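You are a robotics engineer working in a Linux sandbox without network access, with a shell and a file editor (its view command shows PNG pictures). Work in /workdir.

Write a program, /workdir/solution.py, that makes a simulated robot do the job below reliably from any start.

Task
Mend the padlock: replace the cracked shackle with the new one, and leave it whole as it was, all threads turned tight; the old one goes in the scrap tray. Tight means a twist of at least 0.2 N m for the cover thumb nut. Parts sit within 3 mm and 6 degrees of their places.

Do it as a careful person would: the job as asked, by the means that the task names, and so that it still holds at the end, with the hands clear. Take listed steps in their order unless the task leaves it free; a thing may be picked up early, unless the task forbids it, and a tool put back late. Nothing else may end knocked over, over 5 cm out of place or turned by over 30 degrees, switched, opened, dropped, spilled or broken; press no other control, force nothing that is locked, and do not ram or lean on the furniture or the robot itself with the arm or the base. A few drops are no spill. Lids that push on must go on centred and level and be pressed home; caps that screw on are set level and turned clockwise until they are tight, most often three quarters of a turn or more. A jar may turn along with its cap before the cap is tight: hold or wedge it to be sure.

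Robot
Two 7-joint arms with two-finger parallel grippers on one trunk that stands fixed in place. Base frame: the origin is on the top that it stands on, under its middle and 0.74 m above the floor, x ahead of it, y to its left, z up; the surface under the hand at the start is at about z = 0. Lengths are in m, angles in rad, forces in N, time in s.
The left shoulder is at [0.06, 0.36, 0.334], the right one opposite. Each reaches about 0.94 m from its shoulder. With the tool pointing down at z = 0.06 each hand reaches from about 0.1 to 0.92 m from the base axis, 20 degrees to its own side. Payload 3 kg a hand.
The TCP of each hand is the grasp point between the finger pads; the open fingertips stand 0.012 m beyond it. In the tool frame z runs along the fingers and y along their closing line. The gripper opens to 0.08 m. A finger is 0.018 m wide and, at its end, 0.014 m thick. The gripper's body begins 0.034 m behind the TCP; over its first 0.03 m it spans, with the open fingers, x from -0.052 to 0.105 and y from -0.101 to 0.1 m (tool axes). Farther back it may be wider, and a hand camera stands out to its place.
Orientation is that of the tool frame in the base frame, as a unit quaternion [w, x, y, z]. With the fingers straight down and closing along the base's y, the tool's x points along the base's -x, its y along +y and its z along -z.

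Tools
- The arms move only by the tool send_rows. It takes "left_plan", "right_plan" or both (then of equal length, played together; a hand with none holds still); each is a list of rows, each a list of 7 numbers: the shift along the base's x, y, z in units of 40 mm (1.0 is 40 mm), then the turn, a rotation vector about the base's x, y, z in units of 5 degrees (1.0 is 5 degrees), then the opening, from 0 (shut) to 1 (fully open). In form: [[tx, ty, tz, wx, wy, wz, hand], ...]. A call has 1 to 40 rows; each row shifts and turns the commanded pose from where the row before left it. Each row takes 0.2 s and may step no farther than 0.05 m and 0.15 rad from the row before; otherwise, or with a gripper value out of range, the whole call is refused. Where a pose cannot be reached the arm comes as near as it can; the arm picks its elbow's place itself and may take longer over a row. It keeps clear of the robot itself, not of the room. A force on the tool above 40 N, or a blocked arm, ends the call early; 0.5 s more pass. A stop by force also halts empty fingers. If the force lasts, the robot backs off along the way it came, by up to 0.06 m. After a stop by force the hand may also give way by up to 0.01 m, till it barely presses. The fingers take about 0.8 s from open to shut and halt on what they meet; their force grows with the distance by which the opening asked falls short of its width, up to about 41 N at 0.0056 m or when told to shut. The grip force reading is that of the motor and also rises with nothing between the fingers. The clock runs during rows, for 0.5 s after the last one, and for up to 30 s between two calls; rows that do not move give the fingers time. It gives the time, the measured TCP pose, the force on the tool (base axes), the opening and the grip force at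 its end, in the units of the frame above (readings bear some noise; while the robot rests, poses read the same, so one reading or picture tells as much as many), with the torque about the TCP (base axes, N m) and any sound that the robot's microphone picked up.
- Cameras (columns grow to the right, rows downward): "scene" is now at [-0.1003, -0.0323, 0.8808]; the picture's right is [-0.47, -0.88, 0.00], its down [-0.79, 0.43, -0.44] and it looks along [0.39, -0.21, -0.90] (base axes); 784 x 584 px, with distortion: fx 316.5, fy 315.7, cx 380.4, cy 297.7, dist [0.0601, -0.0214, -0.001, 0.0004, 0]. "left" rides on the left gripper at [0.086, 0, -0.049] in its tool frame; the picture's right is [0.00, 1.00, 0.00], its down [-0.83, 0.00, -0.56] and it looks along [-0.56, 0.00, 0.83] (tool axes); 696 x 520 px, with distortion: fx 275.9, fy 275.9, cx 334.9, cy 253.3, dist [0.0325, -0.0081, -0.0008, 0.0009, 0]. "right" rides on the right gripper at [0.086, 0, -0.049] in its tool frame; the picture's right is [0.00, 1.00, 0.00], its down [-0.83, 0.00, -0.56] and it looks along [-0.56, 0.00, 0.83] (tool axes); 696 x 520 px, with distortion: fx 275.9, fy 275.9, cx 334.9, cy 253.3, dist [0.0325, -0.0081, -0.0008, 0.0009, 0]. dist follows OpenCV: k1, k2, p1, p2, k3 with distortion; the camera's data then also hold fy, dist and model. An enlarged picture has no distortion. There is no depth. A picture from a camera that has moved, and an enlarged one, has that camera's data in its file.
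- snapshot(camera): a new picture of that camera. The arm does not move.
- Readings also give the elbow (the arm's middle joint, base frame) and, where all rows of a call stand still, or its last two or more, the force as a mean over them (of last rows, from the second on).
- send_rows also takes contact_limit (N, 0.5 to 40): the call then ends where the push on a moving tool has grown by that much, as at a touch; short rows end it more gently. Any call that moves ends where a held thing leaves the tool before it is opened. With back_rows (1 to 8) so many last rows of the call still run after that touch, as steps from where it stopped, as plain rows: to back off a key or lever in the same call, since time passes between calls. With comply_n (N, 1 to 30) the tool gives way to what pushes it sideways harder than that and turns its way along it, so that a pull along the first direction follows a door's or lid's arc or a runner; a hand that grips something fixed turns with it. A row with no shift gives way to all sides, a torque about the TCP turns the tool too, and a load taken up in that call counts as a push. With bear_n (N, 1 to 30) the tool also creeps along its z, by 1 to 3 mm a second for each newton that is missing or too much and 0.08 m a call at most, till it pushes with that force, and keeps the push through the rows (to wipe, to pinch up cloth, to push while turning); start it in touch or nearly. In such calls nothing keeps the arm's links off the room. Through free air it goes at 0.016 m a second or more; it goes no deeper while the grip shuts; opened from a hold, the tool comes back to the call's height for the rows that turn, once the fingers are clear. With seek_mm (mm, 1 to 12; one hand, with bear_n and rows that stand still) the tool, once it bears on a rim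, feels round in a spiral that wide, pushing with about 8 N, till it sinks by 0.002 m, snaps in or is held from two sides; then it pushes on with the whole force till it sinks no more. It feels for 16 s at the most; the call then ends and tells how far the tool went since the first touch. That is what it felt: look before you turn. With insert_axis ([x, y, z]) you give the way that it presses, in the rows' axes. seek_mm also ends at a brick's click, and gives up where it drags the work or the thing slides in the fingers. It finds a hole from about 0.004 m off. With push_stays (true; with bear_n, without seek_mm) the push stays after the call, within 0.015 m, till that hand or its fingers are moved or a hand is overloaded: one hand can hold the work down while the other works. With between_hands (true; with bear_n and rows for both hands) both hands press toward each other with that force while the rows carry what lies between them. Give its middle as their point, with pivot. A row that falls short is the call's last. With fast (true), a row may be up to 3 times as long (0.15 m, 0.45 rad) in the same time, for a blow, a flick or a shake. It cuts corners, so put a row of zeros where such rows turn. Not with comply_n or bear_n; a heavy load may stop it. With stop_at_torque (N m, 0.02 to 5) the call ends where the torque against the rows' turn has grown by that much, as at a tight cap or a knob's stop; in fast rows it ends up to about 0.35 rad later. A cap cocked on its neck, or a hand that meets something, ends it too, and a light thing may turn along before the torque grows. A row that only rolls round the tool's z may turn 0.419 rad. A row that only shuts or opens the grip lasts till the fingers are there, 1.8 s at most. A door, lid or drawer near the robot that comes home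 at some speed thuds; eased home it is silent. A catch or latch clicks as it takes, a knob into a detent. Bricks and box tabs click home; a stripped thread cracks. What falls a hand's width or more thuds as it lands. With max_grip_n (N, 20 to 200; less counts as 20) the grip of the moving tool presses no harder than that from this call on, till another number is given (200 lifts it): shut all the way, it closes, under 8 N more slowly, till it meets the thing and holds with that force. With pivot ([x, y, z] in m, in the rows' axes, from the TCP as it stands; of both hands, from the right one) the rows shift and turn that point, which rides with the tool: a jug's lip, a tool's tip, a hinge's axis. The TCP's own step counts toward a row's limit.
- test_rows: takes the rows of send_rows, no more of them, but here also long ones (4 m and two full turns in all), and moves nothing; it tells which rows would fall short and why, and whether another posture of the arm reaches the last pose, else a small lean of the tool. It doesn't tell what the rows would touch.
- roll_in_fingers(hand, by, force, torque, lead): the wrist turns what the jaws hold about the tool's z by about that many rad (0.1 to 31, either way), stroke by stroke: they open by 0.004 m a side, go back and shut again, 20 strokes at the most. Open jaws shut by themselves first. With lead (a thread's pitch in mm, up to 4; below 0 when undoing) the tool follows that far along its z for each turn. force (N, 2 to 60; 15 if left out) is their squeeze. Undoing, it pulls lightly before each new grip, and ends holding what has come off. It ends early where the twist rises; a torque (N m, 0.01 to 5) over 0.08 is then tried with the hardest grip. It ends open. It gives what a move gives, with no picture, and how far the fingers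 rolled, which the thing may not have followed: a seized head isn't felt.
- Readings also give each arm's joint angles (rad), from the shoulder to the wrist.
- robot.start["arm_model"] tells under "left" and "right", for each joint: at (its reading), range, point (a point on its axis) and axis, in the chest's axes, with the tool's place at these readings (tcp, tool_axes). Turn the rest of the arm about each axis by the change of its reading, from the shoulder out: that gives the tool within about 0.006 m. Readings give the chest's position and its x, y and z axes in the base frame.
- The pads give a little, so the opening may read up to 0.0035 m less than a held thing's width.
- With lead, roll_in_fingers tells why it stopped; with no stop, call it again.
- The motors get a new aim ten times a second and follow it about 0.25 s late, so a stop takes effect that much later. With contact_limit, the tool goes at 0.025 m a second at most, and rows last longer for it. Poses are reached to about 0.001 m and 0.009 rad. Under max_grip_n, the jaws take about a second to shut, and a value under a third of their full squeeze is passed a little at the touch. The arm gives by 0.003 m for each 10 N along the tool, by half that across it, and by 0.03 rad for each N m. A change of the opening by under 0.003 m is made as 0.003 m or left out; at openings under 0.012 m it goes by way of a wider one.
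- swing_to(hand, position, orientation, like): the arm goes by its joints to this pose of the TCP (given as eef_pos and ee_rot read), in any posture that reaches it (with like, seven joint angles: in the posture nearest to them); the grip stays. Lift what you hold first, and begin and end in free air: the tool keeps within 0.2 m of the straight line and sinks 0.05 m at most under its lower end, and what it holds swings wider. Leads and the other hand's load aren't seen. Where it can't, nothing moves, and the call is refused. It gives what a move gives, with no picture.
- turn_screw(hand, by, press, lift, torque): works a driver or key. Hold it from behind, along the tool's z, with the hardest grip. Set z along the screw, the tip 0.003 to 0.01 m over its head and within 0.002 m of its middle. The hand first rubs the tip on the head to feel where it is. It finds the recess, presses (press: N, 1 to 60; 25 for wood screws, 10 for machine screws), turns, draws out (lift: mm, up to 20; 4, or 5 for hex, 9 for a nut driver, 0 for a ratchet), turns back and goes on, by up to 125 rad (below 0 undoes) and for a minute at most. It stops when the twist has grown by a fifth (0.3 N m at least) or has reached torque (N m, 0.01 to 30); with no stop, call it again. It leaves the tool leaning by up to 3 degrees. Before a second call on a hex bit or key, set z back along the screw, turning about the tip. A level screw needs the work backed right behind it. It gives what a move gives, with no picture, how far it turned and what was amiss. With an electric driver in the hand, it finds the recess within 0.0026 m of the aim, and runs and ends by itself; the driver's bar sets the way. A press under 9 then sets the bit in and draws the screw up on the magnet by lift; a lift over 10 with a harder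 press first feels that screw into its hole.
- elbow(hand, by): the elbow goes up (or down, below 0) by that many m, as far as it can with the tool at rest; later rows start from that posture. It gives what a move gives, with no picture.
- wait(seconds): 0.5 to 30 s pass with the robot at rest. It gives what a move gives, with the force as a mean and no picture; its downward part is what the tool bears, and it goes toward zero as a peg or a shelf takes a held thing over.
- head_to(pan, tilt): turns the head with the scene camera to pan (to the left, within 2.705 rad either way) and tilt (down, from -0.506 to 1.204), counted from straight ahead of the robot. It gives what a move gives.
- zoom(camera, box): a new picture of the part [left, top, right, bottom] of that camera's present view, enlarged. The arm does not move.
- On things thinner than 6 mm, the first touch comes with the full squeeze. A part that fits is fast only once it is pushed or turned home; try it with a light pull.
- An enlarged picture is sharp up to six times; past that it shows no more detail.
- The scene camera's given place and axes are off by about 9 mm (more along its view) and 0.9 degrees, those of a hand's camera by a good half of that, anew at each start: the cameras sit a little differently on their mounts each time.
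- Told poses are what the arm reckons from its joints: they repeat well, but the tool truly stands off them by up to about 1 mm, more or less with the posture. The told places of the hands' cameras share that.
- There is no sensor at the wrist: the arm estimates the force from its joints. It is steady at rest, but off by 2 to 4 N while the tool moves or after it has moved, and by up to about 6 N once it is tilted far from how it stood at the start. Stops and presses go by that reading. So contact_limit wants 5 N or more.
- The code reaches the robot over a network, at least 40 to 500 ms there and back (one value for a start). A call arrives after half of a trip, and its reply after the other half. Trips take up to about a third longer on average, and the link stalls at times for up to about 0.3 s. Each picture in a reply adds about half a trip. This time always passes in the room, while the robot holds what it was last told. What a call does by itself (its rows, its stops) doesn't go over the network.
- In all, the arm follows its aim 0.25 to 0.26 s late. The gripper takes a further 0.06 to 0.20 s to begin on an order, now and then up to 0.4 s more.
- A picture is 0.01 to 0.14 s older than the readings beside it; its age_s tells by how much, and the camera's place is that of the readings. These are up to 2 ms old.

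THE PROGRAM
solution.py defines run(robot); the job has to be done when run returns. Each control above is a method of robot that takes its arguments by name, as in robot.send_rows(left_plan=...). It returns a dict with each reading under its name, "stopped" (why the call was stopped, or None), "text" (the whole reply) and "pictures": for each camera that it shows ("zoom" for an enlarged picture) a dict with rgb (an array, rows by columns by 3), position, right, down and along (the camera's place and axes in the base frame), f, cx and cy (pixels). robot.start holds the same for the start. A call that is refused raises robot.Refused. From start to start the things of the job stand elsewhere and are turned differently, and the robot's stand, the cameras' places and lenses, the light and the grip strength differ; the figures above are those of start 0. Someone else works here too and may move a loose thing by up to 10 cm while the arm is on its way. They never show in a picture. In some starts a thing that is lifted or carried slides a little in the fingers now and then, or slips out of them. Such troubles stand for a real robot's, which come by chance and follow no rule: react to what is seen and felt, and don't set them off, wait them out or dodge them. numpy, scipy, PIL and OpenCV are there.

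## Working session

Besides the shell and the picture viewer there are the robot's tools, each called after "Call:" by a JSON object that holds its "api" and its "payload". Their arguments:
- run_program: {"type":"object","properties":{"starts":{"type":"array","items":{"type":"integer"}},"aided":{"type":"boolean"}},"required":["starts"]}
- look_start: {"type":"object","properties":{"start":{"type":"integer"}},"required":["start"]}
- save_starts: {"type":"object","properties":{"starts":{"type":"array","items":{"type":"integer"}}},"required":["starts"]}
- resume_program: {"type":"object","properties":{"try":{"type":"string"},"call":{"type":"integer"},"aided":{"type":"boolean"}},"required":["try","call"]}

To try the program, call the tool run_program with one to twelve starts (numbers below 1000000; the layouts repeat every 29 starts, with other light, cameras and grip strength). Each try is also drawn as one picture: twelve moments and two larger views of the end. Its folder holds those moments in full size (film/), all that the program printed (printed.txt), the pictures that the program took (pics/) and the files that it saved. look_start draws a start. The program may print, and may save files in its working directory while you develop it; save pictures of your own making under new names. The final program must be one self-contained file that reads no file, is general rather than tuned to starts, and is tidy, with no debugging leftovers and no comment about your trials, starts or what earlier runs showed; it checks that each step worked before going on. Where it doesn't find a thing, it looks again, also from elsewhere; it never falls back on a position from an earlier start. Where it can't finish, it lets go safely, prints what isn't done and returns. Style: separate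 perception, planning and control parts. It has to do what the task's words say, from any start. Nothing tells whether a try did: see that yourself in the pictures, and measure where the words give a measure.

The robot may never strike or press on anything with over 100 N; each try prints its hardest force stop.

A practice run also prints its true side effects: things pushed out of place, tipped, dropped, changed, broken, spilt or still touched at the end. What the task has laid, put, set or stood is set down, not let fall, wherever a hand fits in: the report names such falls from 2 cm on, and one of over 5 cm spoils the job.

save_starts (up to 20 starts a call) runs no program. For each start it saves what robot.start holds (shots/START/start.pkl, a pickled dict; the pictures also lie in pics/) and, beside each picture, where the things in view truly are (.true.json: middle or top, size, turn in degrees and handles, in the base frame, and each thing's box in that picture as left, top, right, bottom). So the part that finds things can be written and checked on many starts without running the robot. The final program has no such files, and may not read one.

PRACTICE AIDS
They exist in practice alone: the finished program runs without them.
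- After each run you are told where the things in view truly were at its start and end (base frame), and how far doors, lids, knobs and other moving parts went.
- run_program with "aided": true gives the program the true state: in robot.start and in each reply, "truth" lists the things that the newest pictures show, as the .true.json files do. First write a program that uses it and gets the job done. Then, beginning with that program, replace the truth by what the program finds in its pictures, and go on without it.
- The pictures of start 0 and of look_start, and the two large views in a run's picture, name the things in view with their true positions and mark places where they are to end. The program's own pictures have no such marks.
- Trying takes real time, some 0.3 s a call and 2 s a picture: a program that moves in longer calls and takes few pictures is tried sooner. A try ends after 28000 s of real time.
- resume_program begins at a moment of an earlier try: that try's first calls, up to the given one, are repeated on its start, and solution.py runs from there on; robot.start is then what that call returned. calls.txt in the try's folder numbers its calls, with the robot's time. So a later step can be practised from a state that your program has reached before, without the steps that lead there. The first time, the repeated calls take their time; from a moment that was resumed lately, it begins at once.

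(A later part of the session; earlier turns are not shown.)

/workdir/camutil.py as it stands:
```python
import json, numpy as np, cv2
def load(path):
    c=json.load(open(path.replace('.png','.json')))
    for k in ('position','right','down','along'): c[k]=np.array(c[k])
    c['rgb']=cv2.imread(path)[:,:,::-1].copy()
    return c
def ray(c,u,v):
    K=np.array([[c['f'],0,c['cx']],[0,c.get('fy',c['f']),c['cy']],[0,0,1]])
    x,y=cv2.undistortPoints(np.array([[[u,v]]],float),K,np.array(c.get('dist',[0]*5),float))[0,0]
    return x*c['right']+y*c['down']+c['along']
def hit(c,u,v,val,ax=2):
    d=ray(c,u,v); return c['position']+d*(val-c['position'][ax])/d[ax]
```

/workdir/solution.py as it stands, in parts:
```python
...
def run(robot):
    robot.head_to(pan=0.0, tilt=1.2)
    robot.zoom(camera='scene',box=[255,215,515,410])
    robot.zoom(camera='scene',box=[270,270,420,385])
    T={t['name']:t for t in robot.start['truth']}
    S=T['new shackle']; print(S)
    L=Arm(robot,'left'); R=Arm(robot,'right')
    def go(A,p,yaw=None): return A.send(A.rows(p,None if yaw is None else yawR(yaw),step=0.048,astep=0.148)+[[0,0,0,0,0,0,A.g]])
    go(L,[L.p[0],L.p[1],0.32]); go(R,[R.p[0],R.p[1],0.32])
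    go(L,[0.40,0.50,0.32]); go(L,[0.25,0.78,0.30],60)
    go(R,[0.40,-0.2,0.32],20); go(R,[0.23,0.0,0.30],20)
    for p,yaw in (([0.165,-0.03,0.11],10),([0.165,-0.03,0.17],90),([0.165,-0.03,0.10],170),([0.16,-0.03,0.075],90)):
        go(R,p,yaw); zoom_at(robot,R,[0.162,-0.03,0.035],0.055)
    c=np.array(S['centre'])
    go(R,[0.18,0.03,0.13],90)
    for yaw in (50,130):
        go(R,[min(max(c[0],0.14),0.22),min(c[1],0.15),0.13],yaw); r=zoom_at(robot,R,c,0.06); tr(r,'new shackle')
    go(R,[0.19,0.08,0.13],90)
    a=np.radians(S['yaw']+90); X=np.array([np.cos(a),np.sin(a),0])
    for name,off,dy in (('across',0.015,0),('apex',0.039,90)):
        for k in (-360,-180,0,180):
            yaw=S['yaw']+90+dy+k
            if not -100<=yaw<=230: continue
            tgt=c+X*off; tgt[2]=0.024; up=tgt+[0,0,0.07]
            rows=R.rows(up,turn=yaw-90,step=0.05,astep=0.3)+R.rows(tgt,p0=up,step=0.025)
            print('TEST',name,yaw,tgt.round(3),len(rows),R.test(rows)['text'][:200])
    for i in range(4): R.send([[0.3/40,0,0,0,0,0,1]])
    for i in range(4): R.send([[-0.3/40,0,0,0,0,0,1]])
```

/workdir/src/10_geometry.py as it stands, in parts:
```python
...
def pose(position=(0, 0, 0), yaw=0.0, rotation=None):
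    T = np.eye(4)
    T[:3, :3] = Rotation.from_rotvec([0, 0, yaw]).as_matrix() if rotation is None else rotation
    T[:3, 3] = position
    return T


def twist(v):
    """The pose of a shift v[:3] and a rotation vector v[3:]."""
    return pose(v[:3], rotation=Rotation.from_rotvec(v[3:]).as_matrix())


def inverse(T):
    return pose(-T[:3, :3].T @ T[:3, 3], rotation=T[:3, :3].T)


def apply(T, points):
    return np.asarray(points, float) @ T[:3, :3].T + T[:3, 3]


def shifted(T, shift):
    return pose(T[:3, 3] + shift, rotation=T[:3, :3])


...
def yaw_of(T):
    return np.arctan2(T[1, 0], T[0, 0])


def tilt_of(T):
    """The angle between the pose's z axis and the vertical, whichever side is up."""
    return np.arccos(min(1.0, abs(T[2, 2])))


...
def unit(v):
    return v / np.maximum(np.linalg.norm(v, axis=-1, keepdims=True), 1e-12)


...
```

View /workdir/m.png

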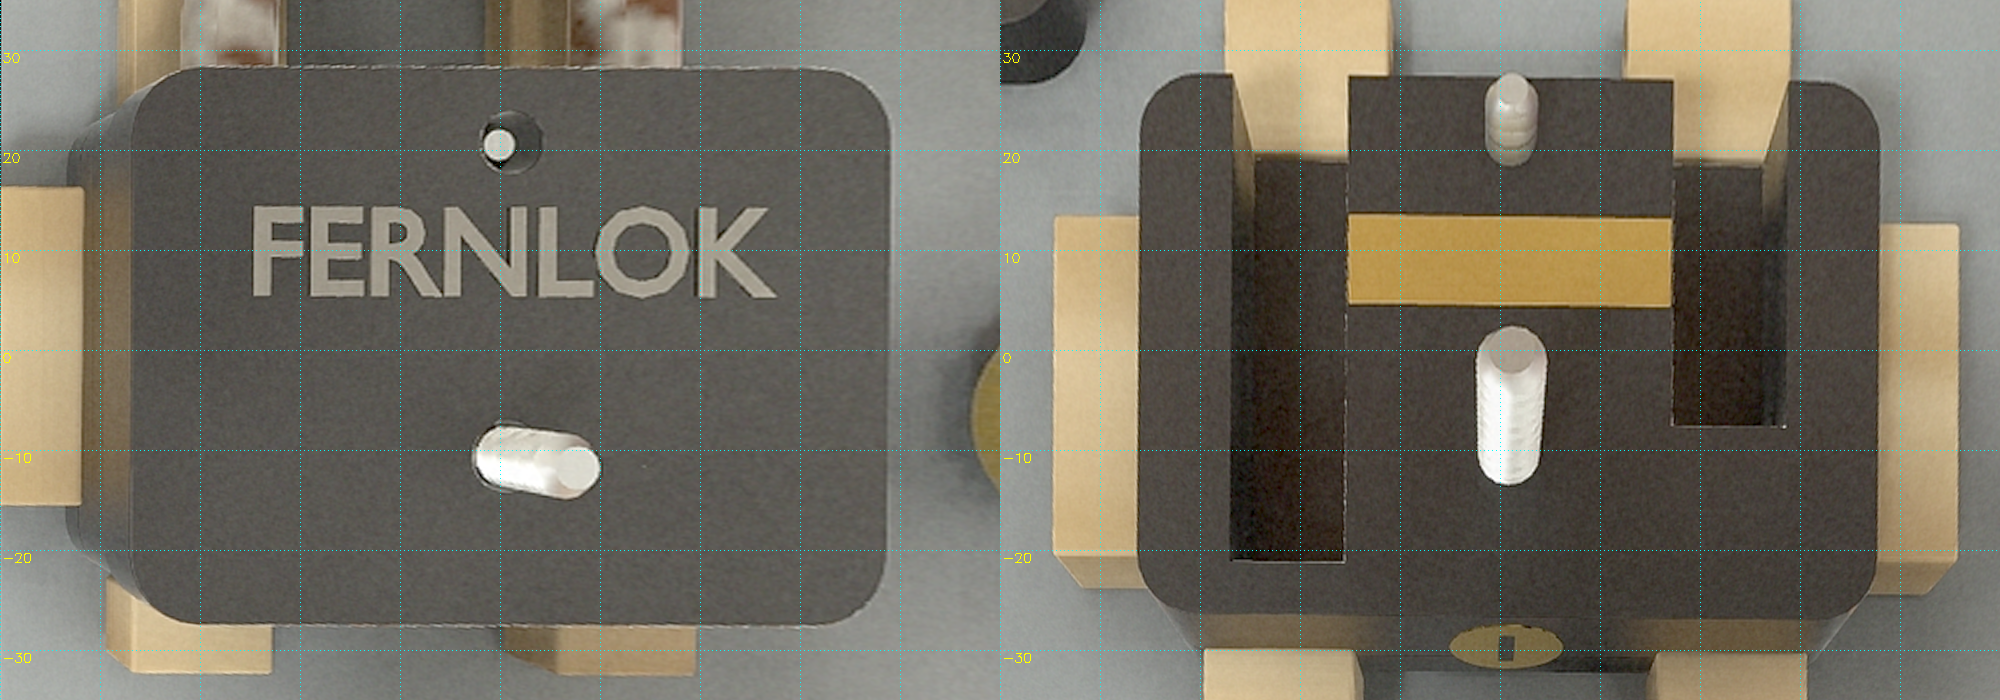

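```bash
cd /workdir; cat > src/00_head.py <<'E'
"""Mend a padlock: replace its cracked shackle with the new one.

The thumb nut is unscrewed and the cover lifted off, both are laid on the repair board, the old
shackle goes into the scrap tray, the new one into the case, and cover and nut go back on.

The parts of this file, in order:
  geometry     poses and their arithmetic
  perception   models of the parts, a search for them in pictures and a fit to their edges
  planning     where to grip a part and where to lay it down, clear of everything else
  control      the motions of an arm
  the job      the steps, each checked before the next
"""

from dataclasses import dataclass

import cv2
import numpy as np
from scipy.spatial.transform import Rotation

E
cat > src/20_perception.py <<'E'
# ---------------------------------------------------------------------------------------------
# Perception: pictures
# ---------------------------------------------------------------------------------------------


class View:
    """A picture and its camera. `told` is the camera's pose as the robot reports it."""

    def __init__(self, picture, correction=None):
        axes = np.stack([picture["right"], picture["down"], picture["along"]], axis=1)
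        self.told = pose(picture["position"], rotation=Rotation.from_matrix(axes).as_matrix())
        self.camera = self.told if correction is None else self.told @ correction
        self.focal = np.array([picture["f"], picture.get("fy", picture["f"])], float)
        self.centre = np.array([picture["cx"], picture["cy"]], float)
        self.distortion = np.array(picture.get("dist", np.zeros(5)), float)
        self.rgb = cv2.GaussianBlur(np.asarray(picture["rgb"], np.float32), (0, 0), 0.9)
        self.size = np.array(self.rgb.shape[1::-1])

    def project(self, points, camera=None):
        q = apply(inverse(self.camera if camera is None else camera), points)
        depth = np.maximum(q[..., 2], 1e-3)
        x, y = np.clip(q[..., 0] / depth, -2, 2), np.clip(q[..., 1] / depth, -2, 2)
        k1, k2, p1, p2, k3 = self.distortion
        r2 = x * x + y * y
        near = np.minimum(r2, 3.0)
        radial = 1 + near * (k1 + near * (k2 + near * k3))
        u = x * radial + 2 * p1 * x * y + p2 * (r2 + 2 * x * x)
        v = y * radial + 2 * p2 * x * y + p1 * (r2 + 2 * y * y)
        return np.stack([u, v], axis=-1) * self.focal + self.centre

    def shows(self, pixels, margin=2):
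        return np.all((pixels >= margin) & (pixels <= self.size - 1 - margin), axis=-1)

    def pixels_per_metre(self, point):
        return self.focal[0] / max(apply(inverse(self.camera), point)[2], 0.02)

    def colours_at(self, points):
        return sample(self.rgb, self.project(points)[None])[0]


def sample(image, pixels):
    pixels = pixels.astype(np.float32)
    return cv2.remap(image, pixels[..., 0], pixels[..., 1], cv2.INTER_LINEAR,
                     borderMode=cv2.BORDER_REPLICATE)


class TopView:
    """A picture redrawn from above on the plane at height z; rows follow x, columns y."""

    def __init__(self, view, low, high, z, step=MM):
        self.low, self.z, self.step = np.array(low[:2], float), z, step
        x, y = np.meshgrid(np.arange(low[0], high[0], step), np.arange(low[1], high[1], step),
                           indexing="ij")
        pixels = view.project(np.stack([x, y, np.full_like(x, z)], axis=-1))
        blur = 0.4 * step * view.pixels_per_metre([x.mean(), y.mean(), z])
        self.rgb = sample(cv2.GaussianBlur(view.rgb, (0, 0), max(blur, 0.3)), pixels)
        self.seen = view.shows(pixels)

    def point(self, row, column):
        return np.array([*(self.low + self.step * np.array([row, column])), self.z])

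    def matches(self, feature, marks, yaws, count):
        """The best places of a pattern, as (score, pose). `marks` pairs points with weights."""
        feature = np.where(self.seen, feature, 0).astype(np.float32)
        points = np.concatenate([p for p, _ in marks])
        weights = np.concatenate([np.full(len(p), w / len(p)) for p, w in marks])
        half = int(np.linalg.norm(points[:, :2], axis=1).max() / self.step) + 2
        best = np.full(feature.shape, -np.inf, np.float32)
        best_yaw = np.zeros(feature.shape)
        for yaw in yaws:
            cells = np.rint(apply(pose(yaw=yaw), points)[:, :2] / self.step).astype(int) + half
            kernel = np.zeros((2 * half + 1, 2 * half + 1), np.float32)
            np.add.at(kernel, tuple(cells.T), weights)
            score = cv2.filter2D(feature, -1, kernel, borderType=cv2.BORDER_CONSTANT)
            best_yaw[score > best] = yaw
            best = np.maximum(best, score)
        found = []
        for _ in range(count):
            row, column = np.unravel_index(np.argmax(best), best.shape)
            found.append((float(best[row, column]),
                          pose(self.point(row, column), best_yaw[row, column])))
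            cv2.circle(best, (int(column), int(row)), int(12 * MM / self.step), -1e9, -1)
        return found


def ramp(value, low, high):
    """0 at `low`, 1 at `high`, linear between them."""
    return np.clip((value - low) / (high - low), 0, 1)


def brightness(rgb):
    return np.log(rgb.mean(axis=-1) + 25)


def colour_ratios(rgb):
    """Green over red and blue over green."""
    red, green, blue = np.moveaxis(rgb + 4, -1, 0)
    return green / red, blue / green


def brassiness(rgb):
    green, blue = colour_ratios(rgb)
    return ramp(green, 0.60, 0.70) * ramp(blue, 0.68, 0.52) * ramp(rgb[..., 0], 35, 60)


def redness(rgb):
    green, blue = colour_ratios(rgb)
    return ramp(green, 0.60, 0.45) * ramp(blue, 0.55, 0.70)


def greyness(rgb):
    return ramp((rgb[..., 2] + 4) / (rgb[..., 0] + 4), 0.45, 0.62)


def disc(diameter):
    return cv2.getStructuringElement(cv2.MORPH_ELLIPSE, (diameter, diameter))


# ---------------------------------------------------------------------------------------------
# Perception: models of the parts
#
# In a part's frame x points to the shackle's bow, y to the long leg and z up, as in the whole
# lock. The origin is the middle of the top face, or for a shackle the centre of its bow.
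# ---------------------------------------------------------------------------------------------


@dataclass
class Edges:
    """Points on a part's edges, the way along the edge and the way to its brighter side."""

    points: np.ndarray
    along: np.ndarray
    bright: np.ndarray
    signed: np.ndarray    # False where either side may be the brighter one
    telling: np.ndarray   # True on the edges by which the part is recognised

    @staticmethod
    def of(points, along, bright, signed=True, telling=True):
        n = len(points)
        return Edges(points, np.broadcast_to(along, (n, 3)), np.broadcast_to(bright, (n, 3)),
                     np.full(n, signed), np.full(n, telling))

    @staticmethod
    def joined(parts):
        return Edges(*(np.concatenate(column) for column in zip(*(vars(p).values() for p in parts))))

    def where(self, keep):
        return Edges(*(column[keep] for column in vars(self).values()))


def line(start, end, spacing=MM):
    start, end = np.array(start, float), np.array(end, float)
    n = max(1, round(np.linalg.norm(end - start) / spacing))
    return start + (end - start) * ((np.arange(n) + 0.5) / n)[:, None]


def arc(centre, radius, start=0.0, end=2 * np.pi, spacing=MM):
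    """Points on a level arc, and their outward directions."""
    n = max(3, round(radius * (end - start) / spacing))
    angles = start + (end - start) * (np.arange(n) + 0.5) / n
    outward = np.stack([np.cos(angles), np.sin(angles), np.zeros(n)], axis=1)
    return np.array(centre) + radius * outward, outward


def rounded_rectangle(half_x, half_y, radius, spacing=1.5 * MM):
    """Points on the outline of a level rounded rectangle, and their outward directions."""
    points, outward = [], []
    for quarter in range(4):
        turn = pose(yaw=quarter * np.pi / 2)
        a, b = (half_x, half_y) if quarter % 2 == 0 else (half_y, half_x)
        side = line((a, radius - b, 0), (a, b - radius, 0), spacing)
        corner, radial = arc((a - radius, b - radius, 0), radius, 0, np.pi / 2, spacing)
        points.append(apply(turn, np.concatenate([side, corner])))
        outward.append(apply(turn, np.concatenate([np.tile([1, 0, 0], (len(side), 1)), radial])))
    return np.concatenate(points), np.concatenate(outward)


def grid(low, high, spacing, z=0.0):
    """Points that fill a level rectangle, its border included."""
    axes = [np.linspace(a, b, int(np.ceil((b - a) / spacing)) + 1) for a, b in zip(low, high)]
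    x, y = np.meshgrid(*axes)
    return np.stack([x.ravel(), y.ravel(), np.full(x.size, z)], axis=1)


def dark_slab_outline(half_x, half_y, radius, thickness, eye):
    """A dark slab's silhouette: the top rim on the far sides, the bottom rim on the near ones."""
    points, outward = rounded_rectangle(half_x, half_y, radius)
    near = np.sum((eye - points) * outward, axis=1) > 0
    points = points - thickness * near[:, None] * UP
    return Edges.of(points, np.cross(UP, outward), outward, telling=False), near


def bright_stroke(start, end, width, spacing=0.8 * MM):
    points = line(start, end, spacing)
    along = unit(np.subtract(end, start))
    sides = (np.cross(UP, along), -np.cross(UP, along))
    return Edges.joined([Edges.of(points + side * width / 2, along, -side) for side in sides])


class Part:
    """What the search and the fit need to know of a part."""

    name = ""
    rest_height = 0.0     # of the origin over the surface that the part lies on
    size = 0.0            # the radius of a sphere round `middle` that holds the part
    middle = np.zeros(3)
    yaws = np.radians(np.arange(-180, 180, 5))
    edge_step = 0.12      # the least step in shade that counts as an edge
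    least_support = 0.5   # the share of telling edges that has to be seen

    def shade(self, view, T):
        """The picture in which the part's edges are looked for."""
        return brightness(view.rgb)

    def variants(self, T):
        """The poses that a place found from above may stand for."""
        return [T]


class Nut(Part):
    name = "thumb nut"
    radius, face_radius, hole_radius, height = 13 * MM, 12 * MM, 3.7 * MM, 13 * MM
    rest_height = height
    size = 17 * MM
    middle = np.array([0, 0, -height / 2])
    yaws = [0.0]
    least_support = 0.6

    def edges(self, eye):
        rim, outward = arc((0, 0, 0), self.face_radius, spacing=0.8 * MM)
        hole, radial = arc((0, 0, 0), self.hole_radius, spacing=0.8 * MM)
        return Edges.joined([Edges.of(rim, np.cross(UP, outward), -outward),
                             Edges.of(hole, np.cross(UP, radial), radial, telling=False)])

    def shade(self, view, T):
        face = np.median(view.colours_at(apply(T, arc((0, 0, 0), 8 * MM)[0])), axis=0)
        unlike = np.linalg.norm(view.rgb - face, axis=-1) / (np.linalg.norm(face) + 20)
        return -0.5 * np.tanh(unlike / 0.2)

    def pattern(self, top):
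        face = np.concatenate([arc((0, 0, 0), r * MM)[0] for r in (6, 8, 10.5)])
        return brassiness(top.rgb), [(face, 1), (arc((0, 0, 0), 16 * MM)[0], -0.6),
                                     (arc((0, 0, 0), 1.5 * MM)[0], -0.2)]

    def body(self):
        ring = np.concatenate([arc((0, 0, 0), r * MM, spacing=3 * MM)[0] for r in (4, 9, 13)])
        return np.concatenate([ring, ring - self.height * UP])


class Cover(Part):
    name = "cover"
    half_x, half_y, corner, thickness = 28 * MM, 38 * MM, 7 * MM, 8 * MM
    rest_height = thickness
    size = 47 * MM
    middle = np.array([0, 0, -thickness / 2])
    # The straight strokes of the raised lettering: from (x, y), to (x, y) and width, in mm.
    strokes = [(5.2, 25.3, 13.7, 25.3, 1.8), (13.15, 24.2, 13.15, 21.5, 1.5),
               (9.85, 24.2, 9.85, 21.6, 1.5), (5.2, 19.5, 13.7, 19.5, 1.8),
               (13.15, 18.4, 13.15, 15.4, 1.5), (9.85, 18.4, 9.85, 15.6, 1.5),
               (5.75, 18.4, 5.75, 15.3, 1.5), (5.2, 13.3, 13.7, 13.3, 1.8),
               (5.2, 6.2, 11.5, 6.2, 1.7), (7.4, -0.55, 13.7, -0.55, 1.7),
               (11.6, 4.4, 7.3, 1.3, 1.7), (6.7, -3.3, 13.7, -3.3, 1.8),
               (5.75, -4.4, 5.75, -8.0, 1.5), (5.2, -19.4, 13.7, -19.4, 1.8),
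               (10.6, -21.6, 13.4, -24.2, 1.7), (8.5, -21.7, 5.6, -24.7, 1.8)]
    relief = 0.5 * MM

    def __init__(self):
        parts = [bright_stroke((a * MM, b * MM, self.relief), (c * MM, d * MM, self.relief), w * MM)
                 for a, b, c, d, w in self.strokes]
        for radius, side in ((4.6 * MM, -1), (2.85 * MM, 1)):
            ring, outward = arc((9.45 * MM, -12.8 * MM, self.relief), radius)
            parts.append(Edges.of(ring, np.cross(UP, outward), side * outward))
        self.lettering = Edges.joined(parts)

    def edges(self, eye):
        outline, _ = dark_slab_outline(self.half_x, self.half_y, self.corner, self.thickness, eye)
        return Edges.joined([self.lettering, outline])

    def pattern(self, top):
        light = brightness(top.rgb)
        light = light - np.median(light[top.seen])
        inside = np.concatenate([grid((-24 * MM, -33 * MM), (1 * MM, 33 * MM), 2 * MM),
                                 grid((17 * MM, -33 * MM), (24 * MM, 33 * MM), 2 * MM)])
        rim, _ = rounded_rectangle(self.half_x - 2 * MM, self.half_y - 2 * MM, self.corner)
        around, _ = rounded_rectangle(self.half_x + 4 * MM, self.half_y + 4 * MM, self.corner)
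        letters = self.lettering.points + 0.9 * MM * self.lettering.bright
        return ramp(light, -0.1, -0.7), [(inside, 0.7), (rim, 0.6), (around, -0.7), (letters, -0.3)]

    def variants(self, T):
        return [T, T @ pose(yaw=np.pi)]

    def body(self):
        top = grid((-self.half_x, -self.half_y), (self.half_x, self.half_y), 4 * MM)
        return np.concatenate([top, top - self.thickness * UP])


class Case(Part):
    name = "case"
    half_x, half_y, corner, thickness = 27 * MM, 37 * MM, 6 * MM, 16 * MM
    rest_height = thickness
    size = 47 * MM
    stud = np.array([-11 * MM, 0, 17 * MM])
    pin = np.array([20.3 * MM, 0, 7 * MM])

    def edges(self, eye):
        outline, near = dark_slab_outline(self.half_x, self.half_y, self.corner, 0, eye)
        x, y = outline.points[:, 0], np.abs(outline.points[:, 1])
        groove = (x > 0) & (y > 14 * MM) & (y < 30 * MM)
        bar = [bright_stroke((8.5 * MM, -15 * MM, 0), (8.5 * MM, 15 * MM, 0), 9 * MM),
               bright_stroke((4.6 * MM, 0, 0), (12.4 * MM, 0, 0), 32.5 * MM, 0.5 * MM)]
        return Edges.joined(bar + [outline.where(~near & ~groove)])

    def shade(self, view, T):
        return brightness(view.rgb) + 0.5 * brassiness(view.rgb)

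    def body(self):
        top = grid((-self.half_x, -self.half_y), (self.half_x, self.half_y), 4 * MM)
        posts = [arc(self.stud, 3 * MM)[0], arc(self.pin, 2.5 * MM)[0]]
        return np.concatenate([top, *posts])


class Shackle(Part):
    """A U of round wire. Polished wire shows as a band that mirrors what is above the horizon."""

    bow, wire, long_leg, short_leg = 22 * MM, 5 * MM, 62 * MM, 48 * MM
    rest_height = wire
    size = 52 * MM
    middle = np.array([-17 * MM, 0, 0])
    horizon = -0.25       # the sine of the lowest mirrored ray that is still bright

    def __init__(self, name, polished):
        self.name, self.polished = name, polished
        self.least_support = 0.55 if polished else 0.45
        self.up = UP
        bow, radial = arc((0, 0, 0), self.bow, -np.pi / 2, np.pi / 2, 1.5 * MM)
        long = line((-self.long_leg, self.bow, 0), (0, self.bow, 0), 1.5 * MM)
        short = line((-self.short_leg, -self.bow, 0), (0, -self.bow, 0), 1.5 * MM)
        self.axis = np.concatenate([bow, long, short])
        self.outward = np.concatenate([radial, np.tile([0, 1, 0], (len(long), 1)),
                                       np.tile([0, -1, 0], (len(short), 1))])
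        self.ends = np.array([[-self.long_leg, self.bow, 0], [-self.short_leg, -self.bow, 0]])

    def edges(self, eye):
        along = np.cross(UP, self.outward)
        sight = unit(eye - self.axis)
        across = sight - along * np.sum(sight * along, axis=1, keepdims=True)
        reach = np.linalg.norm(across, axis=1)
        facing = across / reach[:, None]
        side = np.cross(along, facing)
        parts = []
        for sign in (1, -1):
            angle = np.full(len(along), np.pi / 2)
            if self.polished:
                lean = np.arctan2(sign * side[:, 2], facing[:, 2])
                mirrored = np.arccos(np.clip(self.horizon / reach, -1, 1))
                angle = np.clip((lean + mirrored) / 2, 0, np.pi / 2)
            normal = np.cos(angle)[:, None] * facing + sign * np.sin(angle)[:, None] * side
            parts.append(Edges.of(self.axis + self.wire * normal, along, -sign * side,
                                  signed=self.polished))
        for end in self.ends:
            lean = np.arctan2(eye[1] - end[1], eye[2] - end[2])
            angles = lean / 2 + np.linspace(-0.55, 0.55, 9)
            normal = np.stack([np.zeros(9), np.sin(angles), np.cos(angles)], axis=1)
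            parts.append(Edges.of(end + self.wire * normal, np.cross([1, 0, 0], normal), [1, 0, 0],
                                  signed=self.polished))
        return Edges.joined(parts)

    def shade(self, view, T):
        if self.polished:
            return np.log(view.rgb[..., 2] + 40)
        return brightness(view.rgb)

    def pattern(self, top):
        blue = cv2.GaussianBlur(np.log(top.rgb[..., 2] + 40), (0, 0), 1.0)
        if not self.polished:
            blue = cv2.morphologyEx(blue, cv2.MORPH_CLOSE, disc(5))
        ridge = ramp(cv2.morphologyEx(blue, cv2.MORPH_TOPHAT, disc(15)), 0.05, 0.45)
        beside = np.concatenate([self.axis + s * 9 * MM * self.outward for s in (1, -1)])
        beyond = np.concatenate([line(e - [4 * MM, 0, 0], e - [12 * MM, 0, 0]) for e in self.ends])
        return ridge, [(self.axis, 1), (beside, -0.7), (beyond, -0.2)]

    def body(self):
        offsets = (self.outward, -self.outward, UP, -UP)
        return np.concatenate([self.axis + self.wire * offset for offset in offsets])


NUT, COVER, CASE = Nut(), Cover(), Case()
NEW_SHACKLE = Shackle("new shackle", polished=True)
OLD_SHACKLE = Shackle("cracked shackle", polished=False)

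# Where the parts sit in the whole lock, in the frame of its case.
SEAT = {
    COVER: pose((0, 0, COVER.thickness)),
    NUT: pose((CASE.stud[0], 0, COVER.thickness + NUT.height)),
    NEW_SHACKLE: pose((42 * MM, 0, -6 * MM)),
    OLD_SHACKLE: pose((42 * MM, 0, -6 * MM)),
}

BOARD_TOP = 11 * MM
BOARD_HALF = np.array([0.10, 0.24])
CASE_ON_BOARD = pose((-22 * MM, 0, CASE.rest_height))


# ---------------------------------------------------------------------------------------------
# Perception: fitting models to the edges in pictures
# ---------------------------------------------------------------------------------------------

# How far a fit may move a part: along its x, y and z, and about these axes.
FREE = np.array([0.02, 0.02, 0.02, 0.3, 0.3, 0.3])
LYING = np.array([0.02, 0.02, 1e-5, 1e-4, 1e-4, 0.3])
REACHES = np.array([4, 4, 3, 2, 1.5, 1, 0.7, 0.7]) * MM


@dataclass
class Match:
    """Edge points of one part in one view, with the picture's edges that belong to them."""

    edges: Edges
    pixels: np.ndarray
    normals: np.ndarray
    weights: np.ndarray
    scale: float          # pixels per metre


def match_edges(view, camera, part, T, shade, reach):
    """Look across each of the part's edges, `reach` far, for the likeliest edge of the picture."""
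    edges = part.edges(apply(inverse(T), camera[:3, 3]))
    pixels = view.project(apply(T, edges.points), camera)
    keep = view.shows(pixels, 4)
    edges, pixels = edges.where(keep), pixels[keep]
    scale = view.pixels_per_metre(T[:3, 3])
    if len(pixels) == 0:
        return Match(edges, pixels, pixels, np.zeros(0), scale)
    along = unit(view.project(apply(T, edges.points + 0.2 * MM * edges.along), camera) - pixels)
    bright = view.project(apply(T, edges.points + 0.2 * MM * edges.bright), camera) - pixels
    normals = along[:, ::-1] * [1, -1]
    normals *= np.where(np.sum(normals * bright, axis=1) < 0, -1, 1)[:, None]

    radius = max(2, int(round(reach * scale)))
    offsets = np.arange(-radius - 3, radius + 4)
    across = pixels[:, None] + offsets[None, :, None] * normals[:, None]
    profile = np.mean([sample(shade, across + s * along[:, None]) for s in (-1.5, 0, 1.5)], axis=0)
    steps = 0.75 * (profile[:, 4:] - profile[:, :-4] + profile[:, 3:-1] - profile[:, 1:-3])
    steps = np.where(edges.signed[:, None], steps, np.abs(steps))
    before, here, after = steps[:, :-2], steps[:, 1:-1], steps[:, 2:]
    offsets = offsets[3:-3]
    merit = np.where((here >= before) & (here > after) & (here > part.edge_step), here, 0)
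    best = np.argmax(np.sqrt(merit) * np.exp(-0.7 * (offsets / radius) ** 2), axis=1)
    pick = np.arange(len(best)), best
    curve = np.minimum(before[pick] - 2 * here[pick] + after[pick], -1e-6)
    offset = offsets[best] + np.clip(0.5 * (before[pick] - after[pick]) / curve, -0.5, 0.5)
    weights = np.minimum(merit[pick] / (2.5 * part.edge_step), 1)
    return Match(edges, pixels + offset[:, None] * normals, normals, weights, scale)


def misfit(view, camera, T, match):
    """How far each edge point lies from its edge in the picture, in metres."""
    pixels = view.project(apply(T, match.edges.points), camera)
    return np.sum((pixels - match.pixels) * match.normals, axis=1) / match.scale


def adjust(sightings, scene, spread, reaches=REACHES):
    """Fit parameters to pictures, and tell which share of each sighting's edges was found.

    `sightings` pairs views with parts; `scene(x)` gives for each the pose of the camera and that
    of the part; `spread` is how far each parameter is expected to lie from zero.
    """
    x = np.zeros(len(spread))
    for stage, reach in enumerate(reaches):
        poses = scene(x)
        if stage in (0, len(reaches) // 2):
            shades = [part.shade(view, T) for (view, part), (_, T) in zip(sightings, poses)]
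        matches = [match_edges(view, camera, part, T, shade, reach)
                   for (view, part), (camera, T), shade in zip(sightings, poses, shades)]
        weights = np.concatenate([m.weights for m in matches])
        softness = np.concatenate([np.full(len(m.weights), max(0.35 * reach, 0.7 / m.scale))
                                   for m in matches])

        def errors(v):
            return np.concatenate([misfit(view, camera, T, m) for (view, _), (camera, T), m
                                   in zip(sightings, scene(v), matches)])

        error = errors(x)
        slope = np.stack([(errors(x + 1e-5 * e) - error) / 1e-5 for e in np.eye(len(x))], axis=1)
        step = np.zeros(len(x))
        for _ in range(5):
            trust = weights / (1 + ((error + slope @ step) / softness) ** 2) ** 2 / (3 * softness) ** 2
            normal = slope.T @ (trust[:, None] * slope) + np.diag(spread ** -2.0)
            step = -np.linalg.solve(normal, slope.T @ (trust * error) + x / spread ** 2)
        x = x + step
    support = []
    for (view, _), (camera, T), m in zip(sightings, scene(x), matches):
        close = np.abs(misfit(view, camera, T, m)) < max(0.6 * MM, 1.2 / m.scale)
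        found = (close & (m.weights > 0))[m.edges.telling]
        support.append(found.mean() if len(found) > 30 else 0.0)
    return x, support


@dataclass
class Fit:
    pose: np.ndarray
    support: float


def fit_part(views, part, guess, spread=FREE, reaches=REACHES):
    """The pose of one part that fits its edges in these views."""
    pivot = pose(part.middle)

    def placed(x):
        return guess @ pivot @ twist(x) @ inverse(pivot)

    x, support = adjust([(view, part) for view in views],
                        lambda x: [(view.camera, placed(x)) for view in views], spread, reaches)
    return Fit(placed(x), float(np.mean(support)))


def search_part(view, part, low, high, surface=BOARD_TOP, count=3, yaws=None):
    """Places in a region where the picture looks like the part lying on a surface."""
    border = part.size + 10 * MM
    top = TopView(view, np.array(low[:2]) - border, np.array(high[:2]) + border,
                  surface + part.rest_height)
    if top.seen.mean() < 0.05:
        return []
    feature, marks = part.pattern(top)
    return top.matches(feature, marks, part.yaws if yaws is None else yaws, count)


def calibrate(views, nut, cover):
    """Find how a hand's camera really sits, from views of the whole lock from several sides.

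    Returns the camera's correction, the poses of nut and cover, and the support of the fit.
    """
    def parts(x):
        return shifted(nut, [*x[6:8], 0]), cover @ pose([*x[8:10], 0], x[10])

    def scene(x):
        return [(view.camera @ twist(x[:6]), T) for view in views for T in parts(x)]

    spread = np.array([0.005] * 3 + [0.01] * 3 + [0.01] * 4 + [0.05])
    x, support = adjust([(view, part) for view in views for part in (NUT, COVER)], scene, spread,
                        REACHES[3:])
    return twist(x[:6]), *parts(x), support
E
cat > dev.py <<'E'
import glob, json, numpy as np, cv2
src=''.join(open(f).read()+'\n\n' for f in sorted(glob.glob('/workdir/src/[0-3]*.py')))
exec(compile(src,'src','exec'))
from camutil import load
def V(f,corr=None): return View(load(f),corr)
def draw(view,items,gamma=0.7):
    im=(255*(np.clip(view.rgb,0,255)/255)**gamma).astype(np.uint8)[:,:,::-1].copy()
    for part,T in items:
        m=match_edges(view,view.camera,part,T,part.shade(view,T),0.7*MM)
        if len(m.weights)==0: continue
        e=misfit(view,view.camera,T,m); px=view.project(apply(T,m.edges.points))
        for p,w,r in zip(px,m.weights,e):
            cv2.circle(im,tuple(np.rint(p*8).astype(int)),10,(0,255,0) if w>0 and abs(r)<max(0.6*MM,1.2/m.scale) else (0,0,255),-1,cv2.LINE_AA,3)
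    return im
def sheet(ims,cols=3,w=600,out='/workdir/m.png'):
    h=int(w*0.75); ims=[cv2.resize(i,(w,h),interpolation=cv2.INTER_AREA) for i in ims]
    while len(ims)%cols: ims.append(np.zeros_like(ims[0]))
    cv2.imwrite(out,np.vstack([np.hstack(ims[i:i+cols]) for i in range(0,len(ims),cols)]))
def ps(T):
    return '%s yaw %.1f tilt %.1f'%((T[:3,3]*1000).round(2),np.degrees(yaw_of(T)),np.degrees(tilt_of(T)))
E
cat > /tmp/t1.py <<'E'
import sys; sys.path.insert(0,'/workdir')
from dev import *
from scipy.optimize import least_squares
import pickle,time
sets={'1L':[f'/workdir/runs/007_start1/pics/{n}_zoom.png' for n in ('011','015','020','029')]}
for s in (2,16,17,19,21,26): sets[s]=sorted(glob.glob(f'/workdir/runs/011_start{s}/pics/*_zoom.png'))[2:6]
out={};ims=[]
for k,files in sets.items():
    t0=time.time()
    views=[V(f) for f in files]; cents=[]
    for v in views:
        sc,T=search_part(v,NUT,(0.12,-0.06),(0.18,0),0.035,1)[0]
        f=fit_part([v],NUT,T,np.array([.02,.02,.01,1e-3,1e-3,1e-4]))
        cents.append(f.pose[:3,3]); print('   ',round(sc,2),ps(f.pose),round(f.support,2))
    def res(x): return np.concatenate([(apply(v.told@twist(x[:6])@inverse(v.told),c)-[*x[6:],0.048])/0.0007 for v,c in zip(views,cents)]+[x[:3]/0.005,x[3:6]/0.01])
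    x=least_squares(res,[0]*6+[0.147,-0.03],x_scale=0.001).x
    C=twist(x[:6]); views=[V(f,C) for f in files]; nut=pose([*x[6:],0.048])
    D,nut,cover,sup=calibrate(views,nut,nut@inverse(SEAT[NUT])@SEAT[COVER])
    C=C@D; out[k]=C
    print(k,(C[:3,3]*1000).round(2),np.degrees(Rotation.from_matrix(C[:3,:3]).as_rotvec()).round(2),'nut',ps(nut),'cover',ps(cover),np.round(sup,2),round(time.time()-t0,1))
    views=[V(f,C) for f in files]
    for v in views:
        a=fit_part([v],NUT,nut,np.array([.02,.02,.01,1e-3,1e-3,1e-4]),REACHES[3:]); b=fit_part([v],COVER,cover,FREE,REACHES[3:])
        print('      res',((a.pose-nut)[:3,3]*1000).round(2),((b.pose-cover)[:3,3]*1000).round(2),np.degrees([yaw_of(b.pose),tilt_of(b.pose)]).round(2))
    if k in('1L',2,21): ims+=[draw(v,[(NUT,nut),(COVER,cover)]) for v in views[:3]]
pickle.dump(out,open('/tmp/cal.pkl','wb')); sheet(ims)
E
python3 /tmp/t1.py
```

```text
    0.9 [142.4  -31.32  54.01] yaw 0.0 tilt 0.0 0.96
    0.94 [145.86 -24.87  53.78] yaw -0.0 tilt 0.0 0.94
    0.93 [152.77 -28.06  55.22] yaw 0.0 tilt 0.0 0.98
    0.67 [142.23 -26.04  53.84] yaw 0.0 tilt 0.0 0.97
1L [2.22 1.12 6.5 ] [ 0.18 -0.3  -0.53] nut [146.98 -30.    48.  ] yaw 0.0 tilt 0.0 cover [157.96 -30.01  35.  ] yaw 0.4 tilt 0.0 [0.98 0.93 0.93 0.96 0.98 0.97 0.97 0.54] 0.6
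      res [-0.43 -0.06  1.04] [ 0.31  0.03 -0.28] [0.16 0.88]
      res [0.31 0.88 1.18] [-0.03 -0.44 -0.87] [0.34 0.38]
      res [1.74 0.02 2.15] [-0.15 -0.03 -0.09] [0.39 0.13]
      res [-0.61  0.98  0.76] [-0.08  0.17  0.17] [0.07 0.36]
    0.59 [150.47 -26.73  47.75] yaw -0.0 tilt 0.0 0.98
    0.31 [147.51 -35.08  46.78] yaw 0.0 tilt 0.0 0.13
    0.89 [147.16 -33.39  50.58] yaw 0.0 tilt 0.0 0.95
    0.5 [144.44 -29.13  49.05] yaw 0.0 tilt 0.0 1.0
2 [-5.88 -3.66 -0.39] [-0.72  1.    0.68] nut [148.62 -30.66  48.  ] yaw 0.0 tilt 0.0 cover [159.83 -30.15  35.  ] yaw -0.8 tilt 0.0 [0.99 0.81 0.16 0.13 0.36 0.45 1.   0.86] 0.5
      res [ 0.14  0.04 -0.21] [ 1.2   0.06 -1.5 ] [0.18 0.79]
      res [-1.1  1.6  1.2] [-1.46  0.76 -2.96] [0.8  8.17]
      res [2.2  0.49 3.25] [-2.58  0.21 -1.01] [0.18 1.37]
      res [ 0.25 -1.25  1.05] [-0.52  1.13 -1.23] [0.18 1.42]
    0.86 [156.12 -30.25  41.17] yaw -0.0 tilt 0.0 0.97
    0.26 [150.54 -32.95  48.28] yaw 0.0 tilt 0.0 0.12
    0.85 [140.   -27.67  43.72] yaw 0.0 tilt 0.0 0.87
    0.92 [147.66 -22.54  41.86] yaw 0.0 tilt 0.0 0.81
16 [ -0.15  -9.63 -10.47] [-2.23  0.06  0.25] nut [146.78 -31.98  48.  ] yaw 0.0 tilt 0.0 cover [158.98 -31.78  35.  ] yaw -0.2 tilt 0.0 [0.96 0.81 0.07 0.35 0.15 0.31 0.48 0.73] 0.5
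      res [-1.01 -0.23  1.16] [ 0.36  0.02 -0.93] [-0.17  2.12]
      res [1.26 3.3  2.62] [-0.05 -0.43 -0.46] [-0.37  2.83]
      res [5.33 2.21 5.45] [-2.62  0.19 -0.96] [-0.29  2.84]
      res [ 1.65 -4.12  3.22] [-0.08  1.1  -0.61] [-0.32  2.55]
    0.95 [154.24 -29.98  33.39] yaw -0.0 tilt 0.0 0.95
    0.24 [151.1  -39.68  47.78] yaw 0.0 tilt 0.0 0.05
    0.64 [141.56 -29.67  34.17] yaw 0.0 tilt 0.0 1.0
    0.83 [147.32 -23.95  32.67] yaw 0.0 tilt 0.0 0.88
17 [ 0.44 -7.19 -8.27] [-4.   -0.13 -0.08] nut [147.95 -31.05  48.  ] yaw 0.0 tilt 0.0 cover [159.88 -33.34  35.  ] yaw -0.2 tilt 0.0 [0.79 0.29 0.04 0.25 1.   0.2  0.03 0.42] 0.5
      res [ 2.15  0.47 -3.62] [-0.41 -0.43  0.72] [1.89 2.43]
      res [-0.69 -3.04  0.04] [-0.35 -0.86  0.4 ] [0.53 6.13]
      res [ 1.3  -0.07  1.02] [1.17 0.3  1.37] [-3.21  2.12]
      res [ 0.01 -1.92 -2.26] [-1.58  6.38 -6.42] [0.12 3.72]
    0.94 [149.17 -33.22  41.24] yaw -0.0 tilt 0.0 0.95
    0.24 [152.27 -39.45  46.51] yaw 0.0 tilt 0.0 0.11
    0.77 [144.98 -28.56  42.87] yaw 0.0 tilt 0.0 0.99
    0.89 [147.93 -28.3   41.26] yaw -0.0 tilt 0.0 0.84
19 [-0.9  -3.98 -2.87] [-2.61  1.07  0.9 ] nut [147.45 -32.13  48.  ] yaw 0.0 tilt 0.0 cover [158.51 -31.17  35.  ] yaw -1.7 tilt 0.0 [0.91 0.7  0.06 0.16 0.13 0.22 0.83 0.76] 0.5
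      res [ 0.43  0.42 -1.24] [ 2.68  0.23 -3.43] [0.26 1.87]
      res [-1.98  5.55 -0.36] [-1.23 -0.52 -1.79] [-5.21  6.3 ]
      res [-0.45  1.93  1.85] [-5.22  1.32 -2.59] [0.38 2.49]
      res [ 0.36 -0.8   0.69] [-0.55  3.07 -3.16] [0.27 2.52]
    0.92 [152.9  -28.02  46.94] yaw 0.0 tilt 0.0 0.95
    0.34 [146.95 -30.08  46.8 ] yaw 0.0 tilt 0.0 0.13
    0.61 [140.27 -27.67  47.99] yaw 0.0 tilt 0.0 1.0
    0.81 [146.05 -22.09  46.7 ] yaw 0.0 tilt 0.0 0.88
21 [ -1.11 -10.97  -4.48] [-2.35 -0.04  0.11] nut [146.11 -30.41  48.  ] yaw 0.0 tilt 0.0 cover [158.31 -29.99  35.  ] yaw 0.5 tilt 0.0 [0.95 0.81 0.07 0.38 0.15 0.34 0.41 0.71] 0.5
      res [-1.03 -0.26  1.13] [ 0.27 -0.01 -0.85] [0.63 1.98]
      res [1.28 3.98 1.37] [ 0.01 -0.75 -0.3 ] [0.49 2.65]
      res [4.39 2.29 4.29] [-4.41  1.14 -4.27] [-1.97  7.81]
      res [ 1.76 -3.02  2.29] [ 0.01  1.18 -0.51] [0.59 2.44]
    0.82 [149.22 -28.05  44.71] yaw 0.0 tilt 0.0 0.95
    0.32 [146.84 -39.01  48.8 ] yaw -0.0 tilt 0.0 0.09
    0.72 [144.99 -32.28  45.79] yaw 0.0 tilt 0.0 1.0
    0.8 [144.44 -28.48  44.96] yaw -0.0 tilt 0.0 1.0
26 [-3.21 -7.51 -3.48] [-3.    0.    0.25] nut [147.42 -31.56  48.  ] yaw 0.0 tilt 0.0 cover [159.02 -31.58  35.  ] yaw 0.6 tilt 0.0 [0.81 0.76 0.09 0.36 0.17 0.14 0.72 0.72] 0.5
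      res [-1.28 -0.4   1.25] [ 0.92  0.24 -1.14] [-0.28  2.48]
      res [0.47 3.55 1.82] [-0.41 -0.26 -1.15] [-0.38  3.37]
      res [3.77 1.7  4.44] [-1.2   0.12 -0.29] [-3.24  7.25]
      res [ 0.95 -3.77  2.62] [-0.28  1.08 -0.76] [-0.25  2.82]
```

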